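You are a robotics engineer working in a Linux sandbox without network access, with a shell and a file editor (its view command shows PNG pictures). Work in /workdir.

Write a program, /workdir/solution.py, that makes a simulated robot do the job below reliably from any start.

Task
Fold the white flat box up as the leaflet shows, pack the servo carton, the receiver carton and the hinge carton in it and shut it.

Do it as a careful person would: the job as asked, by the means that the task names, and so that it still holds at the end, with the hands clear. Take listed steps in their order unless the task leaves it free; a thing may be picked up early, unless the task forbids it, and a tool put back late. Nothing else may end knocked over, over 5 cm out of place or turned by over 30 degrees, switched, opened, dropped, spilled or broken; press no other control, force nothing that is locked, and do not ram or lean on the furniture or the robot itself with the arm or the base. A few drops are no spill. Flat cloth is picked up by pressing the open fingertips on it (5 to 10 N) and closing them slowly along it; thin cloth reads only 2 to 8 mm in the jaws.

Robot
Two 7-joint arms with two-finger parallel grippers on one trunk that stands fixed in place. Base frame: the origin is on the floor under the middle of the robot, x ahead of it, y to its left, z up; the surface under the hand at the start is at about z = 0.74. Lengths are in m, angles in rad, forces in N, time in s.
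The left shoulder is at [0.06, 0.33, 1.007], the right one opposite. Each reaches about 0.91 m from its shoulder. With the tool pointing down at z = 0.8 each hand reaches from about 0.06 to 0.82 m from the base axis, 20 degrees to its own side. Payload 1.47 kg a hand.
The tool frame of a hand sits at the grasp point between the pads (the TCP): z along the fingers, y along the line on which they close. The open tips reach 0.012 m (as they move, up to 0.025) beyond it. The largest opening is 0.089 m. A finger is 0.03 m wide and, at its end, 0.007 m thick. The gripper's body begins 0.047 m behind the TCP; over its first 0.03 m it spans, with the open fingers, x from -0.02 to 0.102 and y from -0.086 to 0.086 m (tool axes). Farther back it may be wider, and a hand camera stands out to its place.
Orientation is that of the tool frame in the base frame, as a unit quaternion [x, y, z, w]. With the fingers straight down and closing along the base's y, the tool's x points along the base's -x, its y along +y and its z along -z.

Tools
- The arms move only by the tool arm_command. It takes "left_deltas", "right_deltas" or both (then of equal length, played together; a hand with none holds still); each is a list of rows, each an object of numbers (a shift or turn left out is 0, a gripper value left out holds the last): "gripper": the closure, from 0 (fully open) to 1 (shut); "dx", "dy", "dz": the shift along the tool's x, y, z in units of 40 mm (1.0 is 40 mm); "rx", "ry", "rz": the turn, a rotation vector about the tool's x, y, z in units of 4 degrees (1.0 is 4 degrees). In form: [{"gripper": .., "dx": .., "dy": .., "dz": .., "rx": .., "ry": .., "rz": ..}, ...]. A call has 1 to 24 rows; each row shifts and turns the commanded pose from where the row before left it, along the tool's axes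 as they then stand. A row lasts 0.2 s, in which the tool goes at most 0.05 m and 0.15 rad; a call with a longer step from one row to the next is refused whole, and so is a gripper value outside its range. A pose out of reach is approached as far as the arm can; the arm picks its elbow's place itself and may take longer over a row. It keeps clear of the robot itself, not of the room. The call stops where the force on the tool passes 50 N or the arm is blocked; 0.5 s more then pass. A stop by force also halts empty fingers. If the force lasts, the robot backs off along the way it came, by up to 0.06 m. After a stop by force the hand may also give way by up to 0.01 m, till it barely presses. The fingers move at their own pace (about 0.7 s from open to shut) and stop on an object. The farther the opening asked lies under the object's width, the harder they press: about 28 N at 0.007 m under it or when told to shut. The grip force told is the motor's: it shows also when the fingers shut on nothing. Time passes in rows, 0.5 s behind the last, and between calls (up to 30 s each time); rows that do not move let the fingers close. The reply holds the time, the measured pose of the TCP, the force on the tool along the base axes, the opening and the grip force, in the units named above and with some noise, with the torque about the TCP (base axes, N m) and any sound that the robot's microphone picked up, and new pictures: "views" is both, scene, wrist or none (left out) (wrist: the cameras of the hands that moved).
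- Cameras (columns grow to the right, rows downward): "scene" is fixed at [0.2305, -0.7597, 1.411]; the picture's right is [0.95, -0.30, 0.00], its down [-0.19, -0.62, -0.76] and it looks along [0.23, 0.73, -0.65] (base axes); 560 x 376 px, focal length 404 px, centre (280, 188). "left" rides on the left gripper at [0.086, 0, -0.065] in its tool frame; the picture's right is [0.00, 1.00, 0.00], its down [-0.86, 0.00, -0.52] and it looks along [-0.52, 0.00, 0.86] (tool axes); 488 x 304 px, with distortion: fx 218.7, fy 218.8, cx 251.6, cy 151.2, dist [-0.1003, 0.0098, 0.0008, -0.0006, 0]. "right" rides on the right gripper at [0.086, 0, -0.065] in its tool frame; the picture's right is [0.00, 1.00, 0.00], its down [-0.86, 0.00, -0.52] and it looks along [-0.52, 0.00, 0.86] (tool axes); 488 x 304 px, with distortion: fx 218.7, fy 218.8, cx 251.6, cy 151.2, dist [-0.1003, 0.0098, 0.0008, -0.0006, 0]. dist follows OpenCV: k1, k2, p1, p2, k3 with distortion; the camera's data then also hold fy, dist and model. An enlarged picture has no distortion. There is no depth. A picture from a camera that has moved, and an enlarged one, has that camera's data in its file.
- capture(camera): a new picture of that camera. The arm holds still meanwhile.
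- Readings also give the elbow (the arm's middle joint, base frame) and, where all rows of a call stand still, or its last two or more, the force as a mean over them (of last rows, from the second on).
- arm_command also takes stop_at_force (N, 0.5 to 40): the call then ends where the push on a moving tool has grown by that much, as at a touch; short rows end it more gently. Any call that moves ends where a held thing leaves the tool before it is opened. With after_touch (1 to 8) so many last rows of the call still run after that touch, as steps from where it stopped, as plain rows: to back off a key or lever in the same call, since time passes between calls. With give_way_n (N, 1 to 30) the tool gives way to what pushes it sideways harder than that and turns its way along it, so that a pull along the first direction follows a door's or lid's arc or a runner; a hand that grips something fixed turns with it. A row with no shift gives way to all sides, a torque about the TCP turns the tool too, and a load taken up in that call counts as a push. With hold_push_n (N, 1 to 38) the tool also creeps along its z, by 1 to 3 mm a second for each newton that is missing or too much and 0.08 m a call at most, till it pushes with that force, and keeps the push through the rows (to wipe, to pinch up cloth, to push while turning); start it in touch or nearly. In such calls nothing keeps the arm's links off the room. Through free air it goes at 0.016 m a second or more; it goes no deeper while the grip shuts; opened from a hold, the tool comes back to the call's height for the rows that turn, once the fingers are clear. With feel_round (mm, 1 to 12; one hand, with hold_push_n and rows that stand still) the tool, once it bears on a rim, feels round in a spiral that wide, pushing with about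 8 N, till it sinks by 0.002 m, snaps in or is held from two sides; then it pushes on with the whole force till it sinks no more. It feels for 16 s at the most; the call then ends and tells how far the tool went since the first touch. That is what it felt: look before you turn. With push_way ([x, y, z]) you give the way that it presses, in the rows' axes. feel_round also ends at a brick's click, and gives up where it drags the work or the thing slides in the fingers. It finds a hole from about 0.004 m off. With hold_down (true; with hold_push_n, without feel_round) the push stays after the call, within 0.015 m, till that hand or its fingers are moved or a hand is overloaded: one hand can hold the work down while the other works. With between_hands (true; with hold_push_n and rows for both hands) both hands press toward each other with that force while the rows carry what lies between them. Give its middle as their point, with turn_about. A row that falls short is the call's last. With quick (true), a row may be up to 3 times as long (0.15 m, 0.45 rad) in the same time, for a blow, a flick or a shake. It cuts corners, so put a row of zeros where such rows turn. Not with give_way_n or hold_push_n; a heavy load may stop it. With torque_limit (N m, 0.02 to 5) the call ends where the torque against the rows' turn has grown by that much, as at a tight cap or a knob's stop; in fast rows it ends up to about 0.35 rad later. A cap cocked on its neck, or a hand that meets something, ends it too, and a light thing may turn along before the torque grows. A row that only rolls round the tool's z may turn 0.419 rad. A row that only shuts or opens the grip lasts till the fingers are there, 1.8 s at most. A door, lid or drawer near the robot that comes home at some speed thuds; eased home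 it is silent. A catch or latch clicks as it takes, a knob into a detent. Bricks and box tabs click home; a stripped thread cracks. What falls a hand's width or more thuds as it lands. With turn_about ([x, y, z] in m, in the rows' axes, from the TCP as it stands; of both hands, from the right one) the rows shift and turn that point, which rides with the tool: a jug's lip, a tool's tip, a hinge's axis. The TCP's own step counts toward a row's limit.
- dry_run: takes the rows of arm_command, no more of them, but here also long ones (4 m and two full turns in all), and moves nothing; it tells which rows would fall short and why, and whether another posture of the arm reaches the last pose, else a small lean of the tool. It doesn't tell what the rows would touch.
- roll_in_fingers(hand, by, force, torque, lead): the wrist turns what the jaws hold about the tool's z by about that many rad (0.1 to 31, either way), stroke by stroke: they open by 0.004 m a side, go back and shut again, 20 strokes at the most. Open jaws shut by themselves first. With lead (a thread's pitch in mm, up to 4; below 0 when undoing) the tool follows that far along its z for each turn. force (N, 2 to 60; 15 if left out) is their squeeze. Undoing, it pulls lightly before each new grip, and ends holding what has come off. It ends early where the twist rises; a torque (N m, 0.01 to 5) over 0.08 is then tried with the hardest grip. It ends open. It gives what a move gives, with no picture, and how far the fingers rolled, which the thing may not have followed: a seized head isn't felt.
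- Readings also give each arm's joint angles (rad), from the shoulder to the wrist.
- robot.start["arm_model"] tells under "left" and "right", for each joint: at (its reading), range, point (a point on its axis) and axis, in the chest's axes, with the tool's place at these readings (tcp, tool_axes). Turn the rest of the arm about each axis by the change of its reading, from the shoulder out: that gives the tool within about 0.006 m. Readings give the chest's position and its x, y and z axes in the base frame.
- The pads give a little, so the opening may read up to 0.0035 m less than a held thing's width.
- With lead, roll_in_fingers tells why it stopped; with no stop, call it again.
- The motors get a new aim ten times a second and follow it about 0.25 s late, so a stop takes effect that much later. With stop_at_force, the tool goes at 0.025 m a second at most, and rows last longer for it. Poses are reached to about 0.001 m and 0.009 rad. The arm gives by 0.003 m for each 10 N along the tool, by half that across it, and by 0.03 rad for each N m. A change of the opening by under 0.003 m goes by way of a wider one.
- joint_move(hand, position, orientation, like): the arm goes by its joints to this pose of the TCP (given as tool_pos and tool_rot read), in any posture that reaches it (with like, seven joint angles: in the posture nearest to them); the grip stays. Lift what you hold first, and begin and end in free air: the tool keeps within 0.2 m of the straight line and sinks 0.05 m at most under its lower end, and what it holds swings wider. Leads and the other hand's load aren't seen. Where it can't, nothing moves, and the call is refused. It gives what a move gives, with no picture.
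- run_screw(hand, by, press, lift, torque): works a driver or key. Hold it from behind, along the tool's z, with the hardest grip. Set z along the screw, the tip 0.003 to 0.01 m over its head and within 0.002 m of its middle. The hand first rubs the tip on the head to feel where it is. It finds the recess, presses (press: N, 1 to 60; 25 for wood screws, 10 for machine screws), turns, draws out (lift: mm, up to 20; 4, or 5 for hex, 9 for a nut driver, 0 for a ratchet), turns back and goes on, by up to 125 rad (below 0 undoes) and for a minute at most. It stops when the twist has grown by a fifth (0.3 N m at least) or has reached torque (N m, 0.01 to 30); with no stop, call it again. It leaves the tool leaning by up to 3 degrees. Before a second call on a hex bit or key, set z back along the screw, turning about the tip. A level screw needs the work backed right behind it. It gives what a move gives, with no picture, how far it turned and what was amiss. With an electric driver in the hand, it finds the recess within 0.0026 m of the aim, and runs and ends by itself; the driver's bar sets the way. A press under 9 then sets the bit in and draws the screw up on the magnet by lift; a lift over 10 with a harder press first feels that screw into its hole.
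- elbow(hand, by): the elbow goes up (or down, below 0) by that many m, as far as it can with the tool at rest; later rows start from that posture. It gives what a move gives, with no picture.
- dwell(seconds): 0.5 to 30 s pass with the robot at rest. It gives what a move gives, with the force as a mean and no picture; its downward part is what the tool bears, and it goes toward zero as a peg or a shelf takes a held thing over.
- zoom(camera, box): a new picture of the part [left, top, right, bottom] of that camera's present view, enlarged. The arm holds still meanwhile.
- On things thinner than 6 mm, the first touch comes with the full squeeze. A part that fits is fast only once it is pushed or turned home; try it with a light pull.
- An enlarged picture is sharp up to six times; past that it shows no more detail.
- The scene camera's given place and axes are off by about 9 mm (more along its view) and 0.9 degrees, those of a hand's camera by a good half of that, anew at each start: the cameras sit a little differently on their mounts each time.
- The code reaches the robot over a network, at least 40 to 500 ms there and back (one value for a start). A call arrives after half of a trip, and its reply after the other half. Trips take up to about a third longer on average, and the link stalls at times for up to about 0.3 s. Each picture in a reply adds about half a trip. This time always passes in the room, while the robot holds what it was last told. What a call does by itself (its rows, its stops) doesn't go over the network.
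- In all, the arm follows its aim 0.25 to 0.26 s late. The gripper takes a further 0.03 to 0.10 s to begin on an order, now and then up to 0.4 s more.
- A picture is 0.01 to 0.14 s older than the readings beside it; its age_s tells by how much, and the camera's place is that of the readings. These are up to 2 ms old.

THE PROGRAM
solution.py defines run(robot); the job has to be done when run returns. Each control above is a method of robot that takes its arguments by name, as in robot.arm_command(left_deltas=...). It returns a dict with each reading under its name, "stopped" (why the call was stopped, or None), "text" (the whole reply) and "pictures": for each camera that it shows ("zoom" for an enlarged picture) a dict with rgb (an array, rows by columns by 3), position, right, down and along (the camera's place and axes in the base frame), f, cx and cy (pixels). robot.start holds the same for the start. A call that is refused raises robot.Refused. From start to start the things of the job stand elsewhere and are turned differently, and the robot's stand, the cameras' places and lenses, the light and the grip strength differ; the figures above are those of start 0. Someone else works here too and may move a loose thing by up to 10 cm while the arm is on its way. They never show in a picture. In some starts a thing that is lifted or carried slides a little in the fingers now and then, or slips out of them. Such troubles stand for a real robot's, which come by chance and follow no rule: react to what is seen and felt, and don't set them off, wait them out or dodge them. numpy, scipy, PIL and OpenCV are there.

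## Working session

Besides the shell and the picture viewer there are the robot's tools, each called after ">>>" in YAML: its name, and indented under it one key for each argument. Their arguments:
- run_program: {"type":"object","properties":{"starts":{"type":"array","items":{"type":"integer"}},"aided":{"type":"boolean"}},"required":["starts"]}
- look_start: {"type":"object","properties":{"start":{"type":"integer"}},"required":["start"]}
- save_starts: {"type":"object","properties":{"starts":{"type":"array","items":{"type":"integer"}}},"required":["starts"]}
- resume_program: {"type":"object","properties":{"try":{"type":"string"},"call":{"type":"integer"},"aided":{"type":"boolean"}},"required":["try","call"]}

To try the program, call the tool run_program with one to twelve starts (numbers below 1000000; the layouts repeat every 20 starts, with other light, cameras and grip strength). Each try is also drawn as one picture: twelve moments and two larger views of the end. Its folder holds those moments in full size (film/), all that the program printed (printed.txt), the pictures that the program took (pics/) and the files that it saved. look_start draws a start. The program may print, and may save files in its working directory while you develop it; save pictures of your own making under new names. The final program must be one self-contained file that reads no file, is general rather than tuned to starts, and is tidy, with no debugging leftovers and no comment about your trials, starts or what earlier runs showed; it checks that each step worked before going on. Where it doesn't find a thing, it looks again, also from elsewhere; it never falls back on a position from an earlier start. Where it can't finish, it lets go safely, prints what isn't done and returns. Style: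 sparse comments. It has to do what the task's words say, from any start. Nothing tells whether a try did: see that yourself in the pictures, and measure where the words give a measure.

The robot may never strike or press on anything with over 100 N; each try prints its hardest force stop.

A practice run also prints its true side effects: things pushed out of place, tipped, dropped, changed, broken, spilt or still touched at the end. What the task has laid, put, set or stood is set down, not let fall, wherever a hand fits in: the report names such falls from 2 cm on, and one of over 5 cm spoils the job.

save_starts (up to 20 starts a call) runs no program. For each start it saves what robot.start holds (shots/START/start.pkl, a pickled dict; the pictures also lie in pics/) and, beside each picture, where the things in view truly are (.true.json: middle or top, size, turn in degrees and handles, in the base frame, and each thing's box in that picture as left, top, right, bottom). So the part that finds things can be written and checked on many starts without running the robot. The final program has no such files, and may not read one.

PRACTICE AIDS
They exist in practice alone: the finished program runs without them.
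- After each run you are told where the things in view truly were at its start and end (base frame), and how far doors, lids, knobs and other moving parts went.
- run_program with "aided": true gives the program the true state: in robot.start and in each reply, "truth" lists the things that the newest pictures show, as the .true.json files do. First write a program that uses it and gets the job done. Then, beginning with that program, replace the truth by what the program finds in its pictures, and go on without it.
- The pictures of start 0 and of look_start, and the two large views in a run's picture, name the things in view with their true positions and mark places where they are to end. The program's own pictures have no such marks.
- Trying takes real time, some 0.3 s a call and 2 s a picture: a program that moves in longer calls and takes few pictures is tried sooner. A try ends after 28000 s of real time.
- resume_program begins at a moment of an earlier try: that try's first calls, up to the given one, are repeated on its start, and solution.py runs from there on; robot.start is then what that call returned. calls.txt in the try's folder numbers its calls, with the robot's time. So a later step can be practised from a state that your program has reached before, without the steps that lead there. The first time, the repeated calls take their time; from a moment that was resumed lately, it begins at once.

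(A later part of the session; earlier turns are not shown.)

>>> run_program:
  starts: [2501,2605,2711,2813,2916,3017]
  aided: true

```text
start 2501: the program ran to its end; ended at 811 s after 445 calls; force stops 0; side effects: none; picture: runs/075_start2501/film.png
truly, at the start (base frame, m): white flat box middle [0.453, -0.118, 0.741], turned -169.0 degrees; servo carton middle [0.355, 0.217, 0.75], turned 33.0 degrees; white flat box inside top [0.454, -0.12, 0.743], turned -169.0 degrees; receiver carton middle [0.438, 0.151, 0.749], turned -20.0 degrees; hinge carton middle [0.605, 0.135, 0.749], turned 79.0 degrees; wing rib middle [0.488, 0.254, 0.761], turned -90.0 degrees; white flat box back wall middle [0.474, -0.225, 0.741], turned to -0.0 degrees (shut 90.0, open 0.0); wing rib middle [0.483, 0.282, 0.761], turned -90.0 degrees; white flat box right side middle [0.332, -0.142, 0.741], turned to 0.0 degrees (shut 90.0, open 0.0); white flat box front wall middle [0.432, -0.012, 0.741], turned to -0.0 degrees (shut 90.0, open 0.0); wing rib middle [0.491, 0.31, 0.761], turned -90.0 degrees; white flat box right back ear middle [0.353, -0.248, 0.741], turned to 0.0 degrees (shut 90.0, open 0.0); white flat box left side middle [0.574, -0.095, 0.741], turned to 0.0 degrees (shut 90.0, open 0.0); aileron servo middle [0.327, 0.305, 0.756], turned -82.0 degrees; wing rib middle [0.485, 0.338, 0.761], turned -90.0 degrees; white flat box wall top middle [0.427, 0.017, 0.741], turned to -0.0 degrees (shut 90.0, open 0.0)
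truly, at the end (base frame, m): white flat box middle [0.403, -0.017, 0.741], turned -179.0 degrees; servo carton middle [0.404, 0.006, 0.753], turned 1.0 degrees; white flat box inside top [0.404, -0.019, 0.743], turned -179.0 degrees; receiver carton middle [0.357, -0.043, 0.752], turned 0.0 degrees; hinge carton middle [0.451, -0.042, 0.752], turned 1.0 degrees; wing rib middle [0.488, 0.254, 0.761], turned -90.0 degrees; wing rib middle [0.483, 0.282, 0.761], turned -90.0 degrees; aileron servo middle [0.327, 0.305, 0.756], turned -82.0 degrees; wing rib middle [0.491, 0.31, 0.761], turned -90.0 degrees; white flat box wall top middle [0.403, 0.061, 0.795], turned to 88.0 degrees (shut 90.0, open 0.0); wing rib middle [0.485, 0.338, 0.761], turned -90.0 degrees; white flat box back wall middle [0.404, -0.1, 0.768], turned to 87.6 degrees (shut 90.0, open 0.0); white flat box front wall middle [0.403, 0.065, 0.768], turned to 89.5 degrees (shut 90.0, open 0.0); wing rib middle [0.49, 0.366, 0.761], turned -90.0 degrees; white flat box inner wall middle [0.403, 0.057, 0.769], turned to 91.2 degrees (shut 90.0, open 0.0); white flat box lid flap middle [0.403, 0.053, 0.772], turned to 87.4 degrees (shut 90.0, open 0.0)
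truly, parts that move: white flat box back wall turns from 90 (shut) to 0 (open) degrees: -0 at the start, -1.3 to 90.5 on the way, 87.6 at the end; white flat box right side turns from 90 (shut) to 0 (open) degrees: 0 at the start, 0 to 145.7 on the way, 89.3 at the end; white flat box front wall turns from 90 (shut) to 0 (open) degrees: -0 at the start, -0.1 to 90.6 on the way, 89.5 at the end; white flat box right back ear turns from 90 (shut) to 0 (open) degrees: 0 at the start, -26 to 149.8 on the way, 89.5 at the end; white flat box left side turns from 90 (shut) to 0 (open) degrees: 0 at the start, 0 to 158.5 on the way, 89.3 at the end; white flat box wall top turns from 90 (shut) to 0 (open) degrees: -0 at the start, -0 to 91.8 on the way, 88 at the end; white flat box right front ear turns from 90 (shut) to 0 (open) degrees: -0 at the start, -26 to 153 on the way, 89.6 at the end; white flat box left back ear turns from 90 (shut) to 0 (open) degrees: 0 at the start, -70.2 to 151.7 on the way, 89.4 at the end
{'bw': '88', 'fw': '90', 'iw': '91', 'lbe': '89', 'lfe': '90', 'ls': '89', 'rbe': '90', 'rfe': '90', 'rs': '89', 'wt': '88', 'box': '403,-17,1', 'tilt': '0', 'rlw': '94', 'llw': '96', 'l': '92', 'lf': '87'} calls 445 The box is folded, packed and shut.

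start 2605: the program ran to its end; ended at 884 s after 449 calls; force stops 0; side effects: none; picture: runs/075_start2605/film.png
truly, at the start (base frame, m): white flat box middle [0.423, -0.155, 0.741], turned 165.0 degrees; servo carton middle [0.372, 0.136, 0.75], turned 161.0 degrees; white flat box inside top [0.423, -0.157, 0.743], turned 165.0 degrees; receiver carton middle [0.544, 0.089, 0.749], turned -15.0 degrees; hinge carton middle [0.631, 0.072, 0.749], turned 46.0 degrees; white flat box left side middle [0.542, -0.187, 0.741], turned to 0.0 degrees (shut 90.0, open 0.0); white flat box left back ear middle [0.513, -0.291, 0.741], turned to 0.0 degrees (shut 90.0, open 0.0); white flat box back wall middle [0.395, -0.259, 0.741], turned to -0.0 degrees (shut 90.0, open 0.0); white flat box left front ear middle [0.57, -0.084, 0.741], turned to -0.0 degrees (shut 90.0, open 0.0); white flat box left lid wing middle [0.475, -0.392, 0.741], turned to 0.0 degrees (shut 90.0, open 0.0); white flat box front wall middle [0.452, -0.05, 0.741], turned to -0.0 degrees (shut 90.0, open 0.0); white flat box lid middle [0.367, -0.359, 0.741], turned to -0.0 degrees (shut 90.0, open 0.0); white flat box wall top middle [0.459, -0.022, 0.741], turned to -0.0 degrees (shut 90.0, open 0.0); white flat box right side middle [0.304, -0.123, 0.741], turned to 0.0 degrees (shut 90.0, open 0.0); aileron servo middle [0.377, 0.205, 0.756], turned -82.0 degrees; white flat box right back ear middle [0.276, -0.226, 0.741], turned to 0.0 degrees (shut 90.0, open 0.0)
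truly, at the end (base frame, m): white flat box middle [0.437, -0.07, 0.741], turned -180.0 degrees; servo carton middle [0.438, -0.048, 0.753], turned -180.0 degrees; white flat box inside top [0.437, -0.072, 0.743], turned -180.0 degrees; receiver carton middle [0.39, -0.097, 0.752], turned 0.0 degrees; hinge carton middle [0.485, -0.097, 0.752], turned 0.0 degrees; aileron servo middle [0.377, 0.205, 0.756], turned -82.0 degrees; wing rib middle [0.533, 0.182, 0.761], turned -90.0 degrees; wing rib middle [0.538, 0.154, 0.761], turned -90.0 degrees; wing rib middle [0.541, 0.21, 0.761], turned -90.0 degrees; wing rib middle [0.535, 0.238, 0.761], turned -90.0 degrees; white flat box wall top middle [0.436, 0.008, 0.795], turned to 88.8 degrees (shut 90.0, open 0.0); wing rib middle [0.54, 0.266, 0.761], turned -90.0 degrees; wing rib middle [0.532, 0.294, 0.761], turned -90.0 degrees; root brace middle [0.397, 0.315, 0.752], turned -90.0 degrees; white flat box back wall middle [0.437, -0.153, 0.768], turned to 87.6 degrees (shut 90.0, open 0.0); white flat box front wall middle [0.436, 0.012, 0.768], turned to 89.5 degrees (shut 90.0, open 0.0)
truly, parts that move: white flat box left side turns from 90 (shut) to 0 (open) degrees: 0 at the start, 0 to 158.6 on the way, 89.4 at the end; white flat box left back ear turns from 90 (shut) to 0 (open) degrees: 0 at the start, -70.5 to 152.8 on the way, 89.5 at the end; white flat box back wall turns from 90 (shut) to 0 (open) degrees: -0 at the start, -0.9 to 90.5 on the way, 87.6 at the end; white flat box left front ear turns from 90 (shut) to 0 (open) degrees: -0 at the start, -70.5 to 152.5 on the way, 89.6 at the end; white flat box left lid wing turns from 90 (shut) to 0 (open) degrees: 0 at the start, 0 to 164.1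 on the way, 95.3 at the end; white flat box front wall turns from 90 (shut) to 0 (open) degrees: -0 at the start, -0.1 to 90.6 on the way, 89.5 at the end; white flat box lid turns from 90 (shut) to 0 (open) degrees: -0 at the start, -0.4 to 92.4 on the way, 92.4 at the end; white flat box wall top turns from 90 (shut) to 0 (open) degrees: -0 at the start, -0 to 92.4 on the way, 88.8 at the end
TROUBLE 355 the fingers missed the receiver carton
{'bw': '88', 'fw': '90', 'lbe': '90', 'lfe': '90', 'llw': '95', 'ls': '89', 'l': '92', 'rbe': '90', 'rs': '89', 'wt': '89', 'box': '437,-70,0', 'tilt': '0', 'rlw': '95', 'iw': '90', 'rfe': '90', 'lf': '87'} calls 449 The box is folded, packed and shut.

start 2711: the program ran to its end; ended at 778 s after 421 calls; force stops 0; side effects: none; picture: runs/075_start2711/film.png
truly, at the start (base frame, m): white flat box middle [0.389, -0.158, 0.741], turned -170.0 degrees; servo carton middle [0.594, 0.067, 0.75], turned 114.0 degrees; white flat box inside top [0.39, -0.159, 0.743], turned -170.0 degrees; receiver carton middle [0.305, 0.127, 0.749], turned -116.0 degrees; hinge carton middle [0.422, 0.102, 0.749], turned -114.0 degrees; wing rib middle [0.488, 0.204, 0.761], turned -90.0 degrees; white flat box back wall middle [0.409, -0.264, 0.741], turned to -0.0 degrees (shut 90.0, open 0.0); wing rib middle [0.483, 0.232, 0.761], turned -90.0 degrees; white flat box left side middle [0.51, -0.136, 0.741], turned to 0.0 degrees (shut 90.0, open 0.0); white flat box left back ear middle [0.53, -0.241, 0.741], turned to 0.0 degrees (shut 90.0, open 0.0); wing rib middle [0.491, 0.26, 0.761], turned -90.0 degrees; white flat box inner wall middle [0.359, 0.007, 0.741], turned to -0.0 degrees (shut 90.0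, open 0.0); white flat box left front ear middle [0.491, -0.03, 0.741], turned to -0.0 degrees (shut 90.0, open 0.0); white flat box front wall middle [0.37, -0.051, 0.741], turned to -0.0 degrees (shut 90.0, open 0.0); white flat box right side middle [0.268, -0.18, 0.741], turned to 0.0 degrees (shut 90.0, open 0.0); white flat box wall top middle [0.364, -0.022, 0.741], turned to -0.0 degrees (shut 90.0, open 0.0)
truly, at the end (base frame, m): white flat box middle [0.398, -0.069, 0.741], turned -179.0 degrees; servo carton middle [0.4, -0.046, 0.753], turned 1.0 degrees; white flat box inside top [0.398, -0.071, 0.743], turned -179.0 degrees; receiver carton middle [0.351, -0.095, 0.752], turned -179.0 degrees; hinge carton middle [0.445, -0.094, 0.752], turned -180.0 degrees; wing rib middle [0.488, 0.204, 0.761], turned -90.0 degrees; wing rib middle [0.483, 0.232, 0.761], turned -90.0 degrees; white flat box wall top middle [0.397, 0.009, 0.795], turned to 88.0 degrees (shut 90.0, open 0.0); white flat box back wall middle [0.399, -0.152, 0.768], turned to 87.6 degrees (shut 90.0, open 0.0); white flat box front wall middle [0.397, 0.012, 0.768], turned to 89.5 degrees (shut 90.0, open 0.0); white flat box inner wall middle [0.397, 0.005, 0.769], turned to 91.3 degrees (shut 90.0, open 0.0); white flat box lid flap middle [0.397, 0.001, 0.772], turned to 87.2 degrees (shut 90.0, open 0.0); white flat box left back ear middle [0.466, -0.147, 0.768], turned to 89.5 degrees (shut 90.0, open 0.0); white flat box right back ear middle [0.331, -0.149, 0.768], turned to 89.5 degrees (shut 90.0, open 0.0); rib holder middle [0.482, 0.33, 0.747], turned -90.0 degrees; white flat box lid middle [0.398, -0.077, 0.794], turned to 92.5 degrees (shut 90.0, open 0.0)
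truly, parts that move: white flat box back wall turns from 90 (shut) to 0 (open) degrees: -0 at the start, -1.3 to 90.5 on the way, 87.6 at the end; white flat box left side turns from 90 (shut) to 0 (open) degrees: 0 at the start, 0 to 158.5 on the way, 89.3 at the end; white flat box left back ear turns from 90 (shut) to 0 (open) degrees: 0 at the start, -70 to 152.9 on the way, 89.5 at the end; white flat box inner wall turns from 90 (shut) to 0 (open) degrees: -0 at the start, -0 to 126 on the way, 91.3 at the end; white flat box left front ear turns from 90 (shut) to 0 (open) degrees: -0 at the start, -70.1 to 152.2 on the way, 89.6 at the end; white flat box front wall turns from 90 (shut) to 0 (open) degrees: -0 at the start, -0.1 to 90.5 on the way, 89.5 at the end; white flat box right side turns from 90 (shut) to 0 (open) degrees: 0 at the start, 0 to 154.9 on the way, 89.3 at the end; white flat box wall top turns from 90 (shut) to 0 (open) degrees: -0 at the start, -0 to 91.4 on the way, 88 at the end
{'bw': '88', 'fw': '90', 'lbe': '90', 'lfe': '90', 'ls': '89', 'l': '92', 'rbe': '90', 'rs': '89', 'wt': '88', 'box': '398,-69,1', 'tilt': '0', 'iw': '91', 'rfe': '90', 'rlw': '93', 'llw': '95', 'lf': '87'} calls 421 The box is folded, packed and shut.

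start 2813: the program ran to its end; ended at 822 s after 410 calls; force stops 0; side effects: none; picture: runs/075_start2813/film.png
truly, at the start (base frame, m): white flat box middle [0.466, -0.099, 0.741], turned 171.0 degrees; servo carton middle [0.339, 0.116, 0.75], turned 1.0 degrees; white flat box inside top [0.466, -0.101, 0.743], turned 171.0 degrees; receiver carton middle [0.498, 0.177, 0.749], turned 147.0 degrees; hinge carton middle [0.661, 0.107, 0.749], turned 124.0 degrees; wing rib middle [0.533, 0.282, 0.761], turned -90.0 degrees; wing rib middle [0.538, 0.254, 0.761], turned -90.0 degrees; wing rib middle [0.541, 0.31, 0.761], turned -90.0 degrees; wing rib middle [0.535, 0.338, 0.761], turned -90.0 degrees; aileron servo middle [0.377, 0.305, 0.756], turned -82.0 degrees; wing rib middle [0.54, 0.366, 0.761], turned -90.0 degrees; wing rib middle [0.532, 0.394, 0.761], turned -90.0 degrees; rib holder middle [0.532, 0.38, 0.747], turned -90.0 degrees; root brace middle [0.397, 0.415, 0.752], turned -90.0 degrees; wing rib middle [0.536, 0.422, 0.761], turned -90.0 degrees; servo mount middle [0.341, 0.415, 0.755], turned -90.0 degrees
truly, at the end (base frame, m): white flat box middle [0.44, -0.046, 0.741], turned 180.0 degrees; servo carton middle [0.44, -0.022, 0.753], turned 0.0 degrees; white flat box inside top [0.44, -0.047, 0.743], turned 180.0 degrees; receiver carton middle [0.393, -0.071, 0.752], turned 180.0 degrees; hinge carton middle [0.493, -0.047, 0.752], turned 90.0 degrees; wing rib middle [0.538, 0.254, 0.761], turned -90.0 degrees; wing rib middle [0.533, 0.282, 0.761], turned -90.0 degrees; aileron servo middle [0.377, 0.305, 0.756], turned -82.0 degrees; white flat box wall top middle [0.44, 0.033, 0.795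], turned to 87.0 degrees (shut 90.0, open 0.0); wing rib middle [0.541, 0.31, 0.761], turned -90.0 degrees; white flat box back wall middle [0.44, -0.128, 0.768], turned to 87.6 degrees (shut 90.0, open 0.0); white flat box front wall middle [0.44, 0.036, 0.768], turned to 89.5 degrees (shut 90.0, open 0.0); wing rib middle [0.535, 0.338, 0.761], turned -90.0 degrees; white flat box inner wall middle [0.44, 0.029, 0.769], turned to 92.2 degrees (shut 90.0, open 0.0); white flat box lid flap middle [0.44, 0.025, 0.773], turned to 87.6 degrees (shut 90.0, open 0.0); white flat box right back ear middle [0.372, -0.124, 0.768], turned to 89.5 degrees (shut 90.0, open 0.0)
truly, parts that move: white flat box back wall turns from 90 (shut) to 0 (open) degrees: -0 at the start, -1.1 to 90.5 on the way, 87.6 at the end; white flat box right back ear turns from 90 (shut) to 0 (open) degrees: 0 at the start, -54.9 to 151.8 on the way, 89.5 at the end; white flat box right side turns from 90 (shut) to 0 (open) degrees: 0 at the start, 0 to 153.8 on the way, 89.3 at the end; white flat box lid turns from 90 (shut) to 0 (open) degrees: 0 at the start, -0.3 to 92.1 on the way, 92.1 at the end; white flat box left back ear turns from 90 (shut) to 0 (open) degrees: 0 at the start, -71.5 to 152.8 on the way, 89.5 at the end; white flat box left side turns from 90 (shut) to 0 (open) degrees: 0 at the start, 0 to 158.9 on the way, 89.3 at the end; white flat box right front ear turns from 90 (shut) to 0 (open) degrees: -0 at the start, -54.9 to 152.2 on the way, 89.6 at the end; white flat box right lid wing turns from 90 (shut) to 0 (open) degrees: 0 at the start, 0 to 163.7 on the way, 95.4 at the end
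{'bw': '88', 'fw': '90', 'lbe': '90', 'llw': '96', 'ls': '89', 'l': '92', 'rbe': '90', 'rfe': '90', 'rlw': '95', 'rs': '89', 'box': '440,-46,0', 'tilt': '0', 'iw': '92', 'lf': '88', 'wt': '87', 'lfe': '90'} calls 410 The box is folded, packed and shut.

start 2916: the program ran to its end; ended at 661 s after 307 calls; force stops 3, the hardest at 63 N; side effects: none; picture: runs/075_start2916/film.png
truly, at the start (base frame, m): white flat box middle [0.477, -0.026, 0.741], turned 175.0 degrees; servo carton middle [0.322, 0.179, 0.75], turned 142.0 degrees; white flat box inside top [0.477, -0.028, 0.743], turned 175.0 degrees; receiver carton middle [0.459, 0.244, 0.749], turned 15.0 degrees; hinge carton middle [0.577, 0.226, 0.749], turned 74.0 degrees; white flat box back wall middle [0.467, -0.134, 0.741], turned to -0.0 degrees (shut 90.0, open 0.0); white flat box right back ear middle [0.345, -0.122, 0.741], turned to 0.0 degrees (shut 90.0, open 0.0); white flat box right side middle [0.354, -0.015, 0.741], turned to 0.0 degrees (shut 90.0, open 0.0); aileron servo middle [0.377, 0.355, 0.756], turned -82.0 degrees; white flat box lid middle [0.458, -0.236, 0.741], turned to 0.0 degrees (shut 90.0, open 0.0); white flat box left back ear middle [0.59, -0.144, 0.741], turned to 0.0 degrees (shut 90.0, open 0.0); wing rib middle [0.533, 0.332, 0.761], turned -90.0 degrees; wing rib middle [0.538, 0.304, 0.761], turned -90.0 degrees; white flat box left side middle [0.6, -0.037, 0.741], turned to 0.0 degrees (shut 90.0, open 0.0); wing rib middle [0.541, 0.36, 0.761], turned -90.0 degrees; wing rib middle [0.535, 0.388, 0.761], turned -90.0 degrees
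truly, at the end (base frame, m): white flat box middle [0.411, -0.015, 0.742], turned -166.0 degrees; servo carton middle [0.322, 0.179, 0.75], turned 142.0 degrees; white flat box inside top [0.411, -0.017, 0.743], turned -166.0 degrees; receiver carton middle [0.459, 0.244, 0.749], turned 15.0 degrees; hinge carton middle [0.577, 0.226, 0.749], turned 74.0 degrees; white flat box inner wall middle [0.382, 0.103, 0.781], turned to 54.9 degrees (shut 90.0, open 0.0); white flat box right front ear middle [0.327, 0.046, 0.768], turned to 88.4 degrees (shut 90.0, open 0.0); white flat box left front ear middle [0.46, 0.079, 0.77], turned to 87.8 degrees (shut 90.0, open 0.0); white flat box wall top middle [0.379, 0.116, 0.756], turned to 56.6 degrees (shut 90.0, open 0.0); white flat box right side middle [0.317, -0.038, 0.768], turned to 90.3 degrees (shut 90.0, open 0.0); white flat box left side middle [0.507, 0.009, 0.768], turned to 84.9 degrees (shut 90.0, open 0.0); white flat box front wall middle [0.385, 0.09, 0.747], turned to 12.4 degrees (shut 90.0, open 0.0); white flat box left back ear middle [0.498, -0.076, 0.771], turned to 85.6 degrees (shut 90.0, open 0.0); white flat box right back ear middle [0.365, -0.11, 0.768], turned to 83.7 degrees (shut 90.0, open 0.0); wing rib middle [0.538, 0.304, 0.761], turned -90.0 degrees; wing rib middle [0.533, 0.332, 0.761], turned -90.0 degrees
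truly, parts that move: white flat box back wall turns from 90 (shut) to 0 (open) degrees: -0 at the start, -0.6 to 1.3 on the way, -0 at the end; white flat box right back ear turns from 90 (shut) to 0 (open) degrees: 0 at the start, -57.5 to 152.8 on the way, 83.7 at the end; white flat box right side turns from 90 (shut) to 0 (open) degrees: 0 at the start, 0 to 154.6 on the way, 90.3 at the end; white flat box lid turns from 90 (shut) to 0 (open) degrees: 0 at the start, -0.2 to 0 on the way, -0.1 at the end; white flat box left back ear turns from 90 (shut) to 0 (open) degrees: 0 at the start, -71.6 to 149.7 on the way, 85.6 at the end; white flat box left side turns from 90 (shut) to 0 (open) degrees: 0 at the start, 0 to 158.9 on the way, 84.9 at the end; white flat box right lid wing turns from 90 (shut) to 0 (open) degrees: 0 at the start, 0 to 0 on the way, 0 at the end; white flat box front wall turns from 90 (shut) to 0 (open) degrees: -0 at the start, -0.2 to 90.5 on the way, 12.4 at the end
TROUBLE 186 an arm was stopped: stopped in row 3 (left hand): the force on the tool passed its limit at 63 N (the readings are from after the stop); the commanded
TROUBLE 220 an arm was stopped: stopped in row 3 (left hand): the force on the tool passed its limit at 61 N (the readings are from after the stop); the commanded
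TROUBLE 253 an arm was stopped: stopped in row 5 (left hand): the force on the tool passed its limit at 53 N (the readings are from after the stop); the commanded
TROUBLE 300 the right hand found nothing firm to press on
{'bw': '0', 'fw': '0', 'lbe': '86', 'llw': '0', 'ls': '90', 'l': '0', 'rbe': '84', 'rfe': '88', 'rlw': '0', 'rs': '92', 'wt': '69', 'box': '415,-4,13', 'tilt': '0', 'iw': '89', 'lf': '0', 'lfe': '99'} calls 307 Giving up: the right hand found nothing firm to press on. Not done: folding up the front wall, bringing the lid within reach, checking the back ears, folding the wings and the flap, folding up the bac

start 3017: the program ran to its end; ended at 783 s after 425 calls; force stops 0; side effects: none; picture: runs/075_start3017/film.png
truly, at the start (base frame, m): white flat box middle [0.454, -0.155, 0.741], turned 156.0 degrees; servo carton middle [0.335, 0.074, 0.75], turned -119.0 degrees; white flat box inside top [0.454, -0.157, 0.743], turned 156.0 degrees; receiver carton middle [0.412, 0.108, 0.749], turned -179.0 degrees; hinge carton middle [0.659, 0.075, 0.749], turned -158.0 degrees; white flat box left side middle [0.567, -0.205, 0.741], turned to 0.0 degrees (shut 90.0, open 0.0); white flat box left back ear middle [0.523, -0.304, 0.741], turned to 0.0 degrees (shut 90.0, open 0.0); wing rib middle [0.538, 0.154, 0.761], turned -90.0 degrees; wing rib middle [0.533, 0.182, 0.761], turned -90.0 degrees; aileron servo middle [0.377, 0.205, 0.756], turned -82.0 degrees; leaflet middle [0.809, -0.226, 0.873], turned -89.0 degrees; wing rib middle [0.541, 0.21, 0.761], turned -90.0 degrees; wing rib middle [0.535, 0.238, 0.761], turned -90.0 degrees; white flat box left front ear middle [0.611, -0.107, 0.741], turned to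 -0.0 degrees (shut 90.0, open 0.0); wing rib middle [0.54, 0.266, 0.761], turned -90.0 degrees; wing rib middle [0.532, 0.294, 0.761], turned -90.0 degrees
truly, at the end (base frame, m): white flat box middle [0.437, -0.106, 0.741], turned -180.0 degrees; servo carton middle [0.44, -0.08, 0.753], turned -180.0 degrees; white flat box inside top [0.437, -0.108, 0.743], turned -180.0 degrees; receiver carton middle [0.39, -0.133, 0.752], turned -180.0 degrees; hinge carton middle [0.485, -0.13, 0.752], turned -180.0 degrees; aileron servo middle [0.377, 0.205, 0.756], turned -82.0 degrees; wing rib middle [0.538, 0.154, 0.761], turned -90.0 degrees; wing rib middle [0.533, 0.182, 0.761], turned -90.0 degrees; wing rib middle [0.541, 0.21, 0.761], turned -90.0 degrees; white flat box wall top middle [0.437, -0.028, 0.795], turned to 86.6 degrees (shut 90.0, open 0.0); white flat box back wall middle [0.437, -0.189, 0.768], turned to 87.6 degrees (shut 90.0, open 0.0); white flat box front wall middle [0.437, -0.024, 0.768], turned to 89.5 degrees (shut 90.0, open 0.0); white flat box inner wall middle [0.437, -0.031, 0.769], turned to 92.6 degrees (shut 90.0, open 0.0); white flat box lid flap middle [0.437, -0.036, 0.773], turned to 87.5 degrees (shut 90.0, open 0.0); white flat box right back ear middle [0.37, -0.185, 0.768], turned to 89.5 degrees (shut 90.0, open 0.0); white flat box left back ear middle [0.505, -0.184, 0.768], turned to 89.5 degrees (shut 90.0, open 0.0)
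truly, parts that move: white flat box left side turns from 90 (shut) to 0 (open) degrees: 0 at the start, 0 to 158.7 on the way, 89.3 at the end; white flat box left back ear turns from 90 (shut) to 0 (open) degrees: 0 at the start, -70.9 to 152.9 on the way, 89.5 at the end; white flat box left front ear turns from 90 (shut) to 0 (open) degrees: -0 at the start, -71 to 152.5 on the way, 89.6 at the end; white flat box back wall turns from 90 (shut) to 0 (open) degrees: -0 at the start, -1.4 to 90.5 on the way, 87.6 at the end; white flat box left lid wing turns from 90 (shut) to 0 (open) degrees: 0 at the start, 0 to 164.5 on the way, 95 at the end; white flat box front wall turns from 90 (shut) to 0 (open) degrees: -0 at the start, -0.1 to 90.5 on the way, 89.5 at the end; white flat box wall top turns from 90 (shut) to 0 (open) degrees: -0 at the start, -0 to 90.3 on the way, 86.6 at the end; white flat box right back ear turns from 90 (shut) to 0 (open) degrees: 0 at the start, -68.1 to 152.1 on the way, 89.5 at the end
{'bw': '88', 'fw': '90', 'lbe': '90', 'lfe': '90', 'llw': '95', 'ls': '89', 'wt': '87', 'box': '437,-106,0', 'tilt': '0', 'l': '92', 'rbe': '90', 'rlw': '95', 'rs': '89', 'iw': '93', 'rfe': '90', 'lf': '88'} calls 425 The box is folded, packed and shut.
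```

```bash
cd /workdir && ls runs | tail -20 && ls runs/075_start2916 && cat runs/075_start2916/printed.txt | head -30 && wc -l src/*.py
```

```text
071_start1418
071_start1603
071_start2108
071_start2204
072_start1418
072_start16
072_start1603
072_start2108
073_start1418
073_start16
073_start1603
073_start2108
074_start16
074_start2108
075_start2501
075_start2605
075_start2711
075_start2813
075_start2916
075_start3017
calls.txt
film
film.png
log.txt
looks.pkl
pics
printed.txt
solution.py
TROUBLE 186 an arm was stopped: stopped in row 3 (left hand): the force on the tool passed its limit at 63 N (the readings are from after the stop); the commanded
TROUBLE 220 an arm was stopped: stopped in row 3 (left hand): the force on the tool passed its limit at 61 N (the readings are from after the stop); the commanded
TROUBLE 253 an arm was stopped: stopped in row 5 (left hand): the force on the tool passed its limit at 53 N (the readings are from after the stop); the commanded
TROUBLE 300 the right hand found nothing firm to press on
{'bw': '0', 'fw': '0', 'lbe': '86', 'llw': '0', 'ls': '90', 'l': '0', 'rbe': '84', 'rfe': '88', 'rlw': '0', 'rs': '92', 'wt': '69', 'box': '415,-4,13', 'tilt': '0', 'iw': '89', 'lf': '0', 'lfe': '99'} calls 307 Giving up: the right hand found nothing firm to press on. Not done: folding up the front wall, bringing the lid within reach, checking the back ears, folding the wings and the flap, folding up the bac
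   250 src/a_motion.py
   394 src/b_vision.py
   680 src/c_job.py
    62 src/old_debug.py
   416 src/old_job.py
   224 src/old_motion.py
     0 src/r.py
    20 src/r10.py
    20 src/r2.py
    50 src/r23.py
    28 src/r3.py
    19 src/r4.py
    13 src/r5.py
    13 src/r6.py
    23 src/r7.py
    38 src/r8.py
    16 src/r9.py
    87 src/x1.py
    90 src/x2.py
   122 src/z_debug.py
    47 src/z_truth.py
  2612 total
```

```bash
cd /workdir && cat src/a_motion.py
```

```text
"""Folds a flat mailer box, packs three cartons into it and shuts it.

Lengths are in mm, angles in degrees, forces in N. The box frame lies on the table under the
middle of the box's floor: y points to the front wall, x to the side that is far from the robot.
"""
import re
from contextlib import suppress
from functools import partial
from itertools import product

import cv2
import numpy as np
from scipy.optimize import least_squares
from scipy.spatial.transform import Rotation

HANDS = ("left", "right")
X, Y, Z = np.eye(3)
OPEN = 88.6
TABLE = 740.0
SHOULDER = {"left": np.array([60.0, 330.0, 0.0]), "right": np.array([60.0, -330.0, 0.0])}


class Failed(Exception):
    pass


def sin(a):
    return np.sin(np.radians(a))


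def cos(a):
    return np.cos(np.radians(a))


def vec(*v):
    return np.array(v, float)


def turn(axis, angle):
    return Rotation.from_rotvec(np.radians(angle) * np.asarray(axis, float)).as_matrix()


def heading(angle):
    return vec(cos(angle), sin(angle), 0)


def steps(a, b, size):
    """Values after a, up to b, at most size apart."""
    return np.linspace(a, b, int(np.ceil(abs(b - a) / size - 1e-9)) + 1)[1:]


def stance(camera, lean=0.0, toward=0.0):
    """Fingers down, the camera on the given heading, the wrist leaning toward another."""
    return turn(np.cross(Z, heading(toward)), lean) @ turn(Z, camera) @ np.diag([1.0, -1.0, -1.0])


def tip_reach(gap):
    """How far the fingertips stand beyond the TCP; the fingers swing on 55 mm links."""
    return np.sqrt(55.0 ** 2 - (gap / 2 - 9) ** 2) - 29.95


def outward(hand, point):
    """The level direction from the hand's shoulder to a point."""
    way = (point - SHOULDER[hand]) * (X + Y)
    return way / np.linalg.norm(way)


class Pose:
    """A hand's place, given by the point midway between its fingertips."""

    def __init__(self, tip, axes, gap):
        self.tip, self.axes, self.gap = np.array(tip, float), axes, gap

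    @property
    def tcp(self):
        return self.tip - tip_reach(self.gap) * self.axes[:, 2]

    def moved(self, by):
        return Pose(self.tip + by, self.axes, self.gap)

    def at_height(self, z):
        return self.moved(Z * (TABLE + z - self.tip[2]))

    def with_gap(self, gap):
        return Pose(self.tip, self.axes, gap)

    def toward(self, other, stride, least=1):
        spin = Rotation.from_matrix(self.axes.T @ other.axes).as_rotvec()
        way = max(np.linalg.norm(other.tip - self.tip), np.linalg.norm(other.tcp - self.tcp))
        n = max(least, int(np.ceil(max(way / stride, np.degrees(np.linalg.norm(spin)) / 7) - 1e-6)))
        return [Pose(self.tip + (other.tip - self.tip) * k / n,
                     self.axes @ Rotation.from_rotvec(spin * k / n).as_matrix(), other.gap)
                for k in range(1, n + 1)]


class Rig:
    """Moves the hands by absolute poses."""

    def __init__(self, robot):
        self.robot = robot
        self.reply = robot.start
        self.clicks = 0
        self.laden = False
        self.aim = {hand: self.pose(hand) for hand in HANDS}

    def call(self, control, **arguments):
        """Runs a control and tells why it was stopped, if it was."""
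        self.reply = getattr(self.robot, control)(**arguments)
        self.clicks += sum(line.count("click") for line in self.reply["text"].splitlines() if line.startswith("heard"))
        if self.reply["stopped"]:
            self.aim = {hand: self.pose(hand) for hand in HANDS}
        return self.reply["stopped"]

    def pose(self, hand):
        axes = Rotation.from_quat(self.reply[hand + "_tool_rot"]).as_matrix()
        gap = float(np.clip(1000 * self.reply[hand + "_finger_gap"], 0, OPEN))
        return Pose(1000 * vec(*self.reply[hand + "_tool_pos"]) + tip_reach(gap) * axes[:, 2], axes, gap)

    def force(self, hand):
        return vec(*self.reply.get(hand + "_mean force", self.reply[hand + "_wrist_force"]))

    def rows(self, hand, poses):
        rows, last = [], self.aim[hand]
        for pose in poses:
            shift = last.axes.T @ (pose.tcp - last.tcp) / 40
            spin = Rotation.from_matrix(last.axes.T @ pose.axes).as_rotvec(degrees=True) / 4
            row = dict(zip(("dx", "dy", "dz", "rx", "ry", "rz"), np.r_[shift, spin].round(7).tolist()))
            # For a smaller change the fingers would first open wider.
            if abs(pose.gap - last.gap) > 3:
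                row["gripper"] = float(np.clip(1 - pose.gap / OPEN, 0, 1))
            rows.append(row)
            last = pose
        return rows

    def play(self, paths, resumes=3):
        """Plays one pose a row. Raises Failed where an arm is stopped or falls short."""
        n = max(map(len, paths.values()))
        paths = {hand: path + [path[-1]] * (n - len(path)) for hand, path in paths.items()}
        while n:
            size, before = int(np.ceil(n / np.ceil(n / 24))), dict(self.aim)
            rows = {hand + "_deltas": self.rows(hand, path[:size]) for hand, path in paths.items()}
            stopped, text = self.call("arm_command", **rows), self.reply["text"]
            if stopped and (self.laden or not resumes or "left the tool" not in text):
                raise Failed(f"an arm was stopped: {stopped}")
            if stopped:
                # Card that slides off one of two fingers ends the call, and both arms go slack.
                done = int(re.search(r"row (\d+)", f"{text} row {size}").group(1)) - 1
                rest = {hand: paths.get(hand, [before[hand]] * n)[done:] for hand in HANDS}
                self.play({hand: self.path(hand, path[:1], 6.0) for hand, path in rest.items()}, resumes - 1)
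                return self.play(rest, resumes - 1)
            for hand, path in paths.items():
                self.aim[hand] = path[size - 1]
            for hand, path in paths.items():
                if hand + " hand out of reach" in text:
                    self.aim[hand] = self.pose(hand)
                    if np.linalg.norm(self.aim[hand].tip - path[size - 1].tip) > 8:
                        raise Failed(f"the {hand} hand fell short")
            paths, n = {hand: path[size:] for hand, path in paths.items()}, n - size

    def path(self, hand, poses, stride):
        path = [self.aim[hand]]
        for pose in poses:
            path += path[-1].toward(pose, stride)
        return path[1:]

    def move(self, hand, *poses, stride=25.0, still=0):
        path = self.path(hand, poses, stride)
        self.play({hand: path + [path[-1]] * still})

    def together(self, *pairs, stride=25.0, still=0):
        """Moves both hands in step."""
        paths = {hand: [self.aim[hand]] for hand in HANDS}
        for pair in pairs:
            n = max(len(paths[hand][-1].toward(pair[hand], stride)) for hand in HANDS)
            for hand, path in paths.items():
                path += path[-1].toward(pair[hand], stride, n)
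        self.play({hand: path[1:] + [path[-1]] * still for hand, path in paths.items()})

    def feel(self, hand, *poses, stride=4.0):
        """Moves, then gives the mean force on the tool."""
        self.move(hand, *poses, stride=stride, still=3)
        return self.force(hand)

    def grope(self, hand, pose):
        """Goes slowly toward the pose, and stops at a touch."""
        rows = self.rows(hand, self.path(hand, [pose], 2.5))
        if not self.call("arm_command", stop_at_force=4, **{hand + "_deltas": rows}):
            self.aim[hand] = pose

    def wait(self, seconds):
        self.call("dwell", seconds=seconds)

    def jump(self, hand, pose):
        """Goes there by the joints, with the elbow up."""
        side = np.sign(SHOULDER[hand][1])
        out = outward(hand, pose.tip)
        base = -side * np.arctan2(out[1], out[0])
        wrist = (base + side * np.arctan2(pose.axes[1, 0], pose.axes[0, 0]) + np.pi) % (2 * np.pi) - np.pi
        if abs(pose.gap - self.aim[hand].gap) > 3:
            self.move(hand, self.aim[hand].with_gap(pose.gap))
        self.call("joint_move", hand=hand, position=(pose.tcp / 1000).tolist(),
                  orientation=Rotation.from_matrix(pose.axes).as_quat().tolist(),
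                  like=[float(base), 0.2, 0.0, 2.1, 0.0, 0.9, float(wrist)])
        if self.reply["stopped"]:
            raise Failed(f"an arm was stopped: {self.reply['stopped']}")
        self.aim[hand] = pose

    def rise(self, hand, height=110.0):
        """Takes the load off the hand and lifts it."""
        now = self.pose(hand)
        if now.tip[2] < TABLE + height - 5:
            now = now.with_gap(min(OPEN, self.aim[hand].gap + 12))
            self.move(hand, now, now.moved(6 * Z), now.at_height(height))

    def withdraw(self, hand):
        """Lets go, and draws the fingers out from whatever they are in or under."""
        now = self.pose(hand)
        now = now.with_gap(min(OPEN, now.gap + 14))
        self.move(hand, now, stride=8, still=2)
        if now.tip[2] < TABLE + 200:
            self.move(hand, now.moved(-70 * now.axes[:, 2]), stride=12)
        self.rise(hand, 280)

    def travel(self, hand, pose, height=110.0):
        """Goes to a place above the pose."""
        self.rise(hand, height)
        pose = pose.at_height(max(height, pose.tip[2] - TABLE))
        try:
            self.jump(hand, pose)
        except self.robot.Refused:
            self.move(hand, pose)

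    def downward(self, hand):
        """Which way to shift the aim so that the springy arm presses straight down."""
        return -0.4 * outward(hand, self.aim[hand].tip) - Z

    def press(self, hand, pose, force):
        """Comes down to the pose, where the hand should touch, and presses."""
        self.feel(hand, pose, pose.moved(5 * self.downward(hand)), stride=6)
        self.bear(hand, force)

    def bear(self, hand, force):
        push = self.force(hand)
        for _ in range(7):
            if abs(push[2] - force) < 3:
                return
            give = np.clip((self.pose(hand).tcp - self.aim[hand].tcp)[2] / max(push[2], 1), 0.15, 0.7)
            depth = np.clip((force - push[2]) * give, -6, 10 if push[2] > 3 else 4)
            push = self.feel(hand, self.aim[hand].moved(depth * self.downward(hand) + 0.4 * push * (X + Y)))
        raise Failed(f"the {hand} hand found nothing firm to press on")
```

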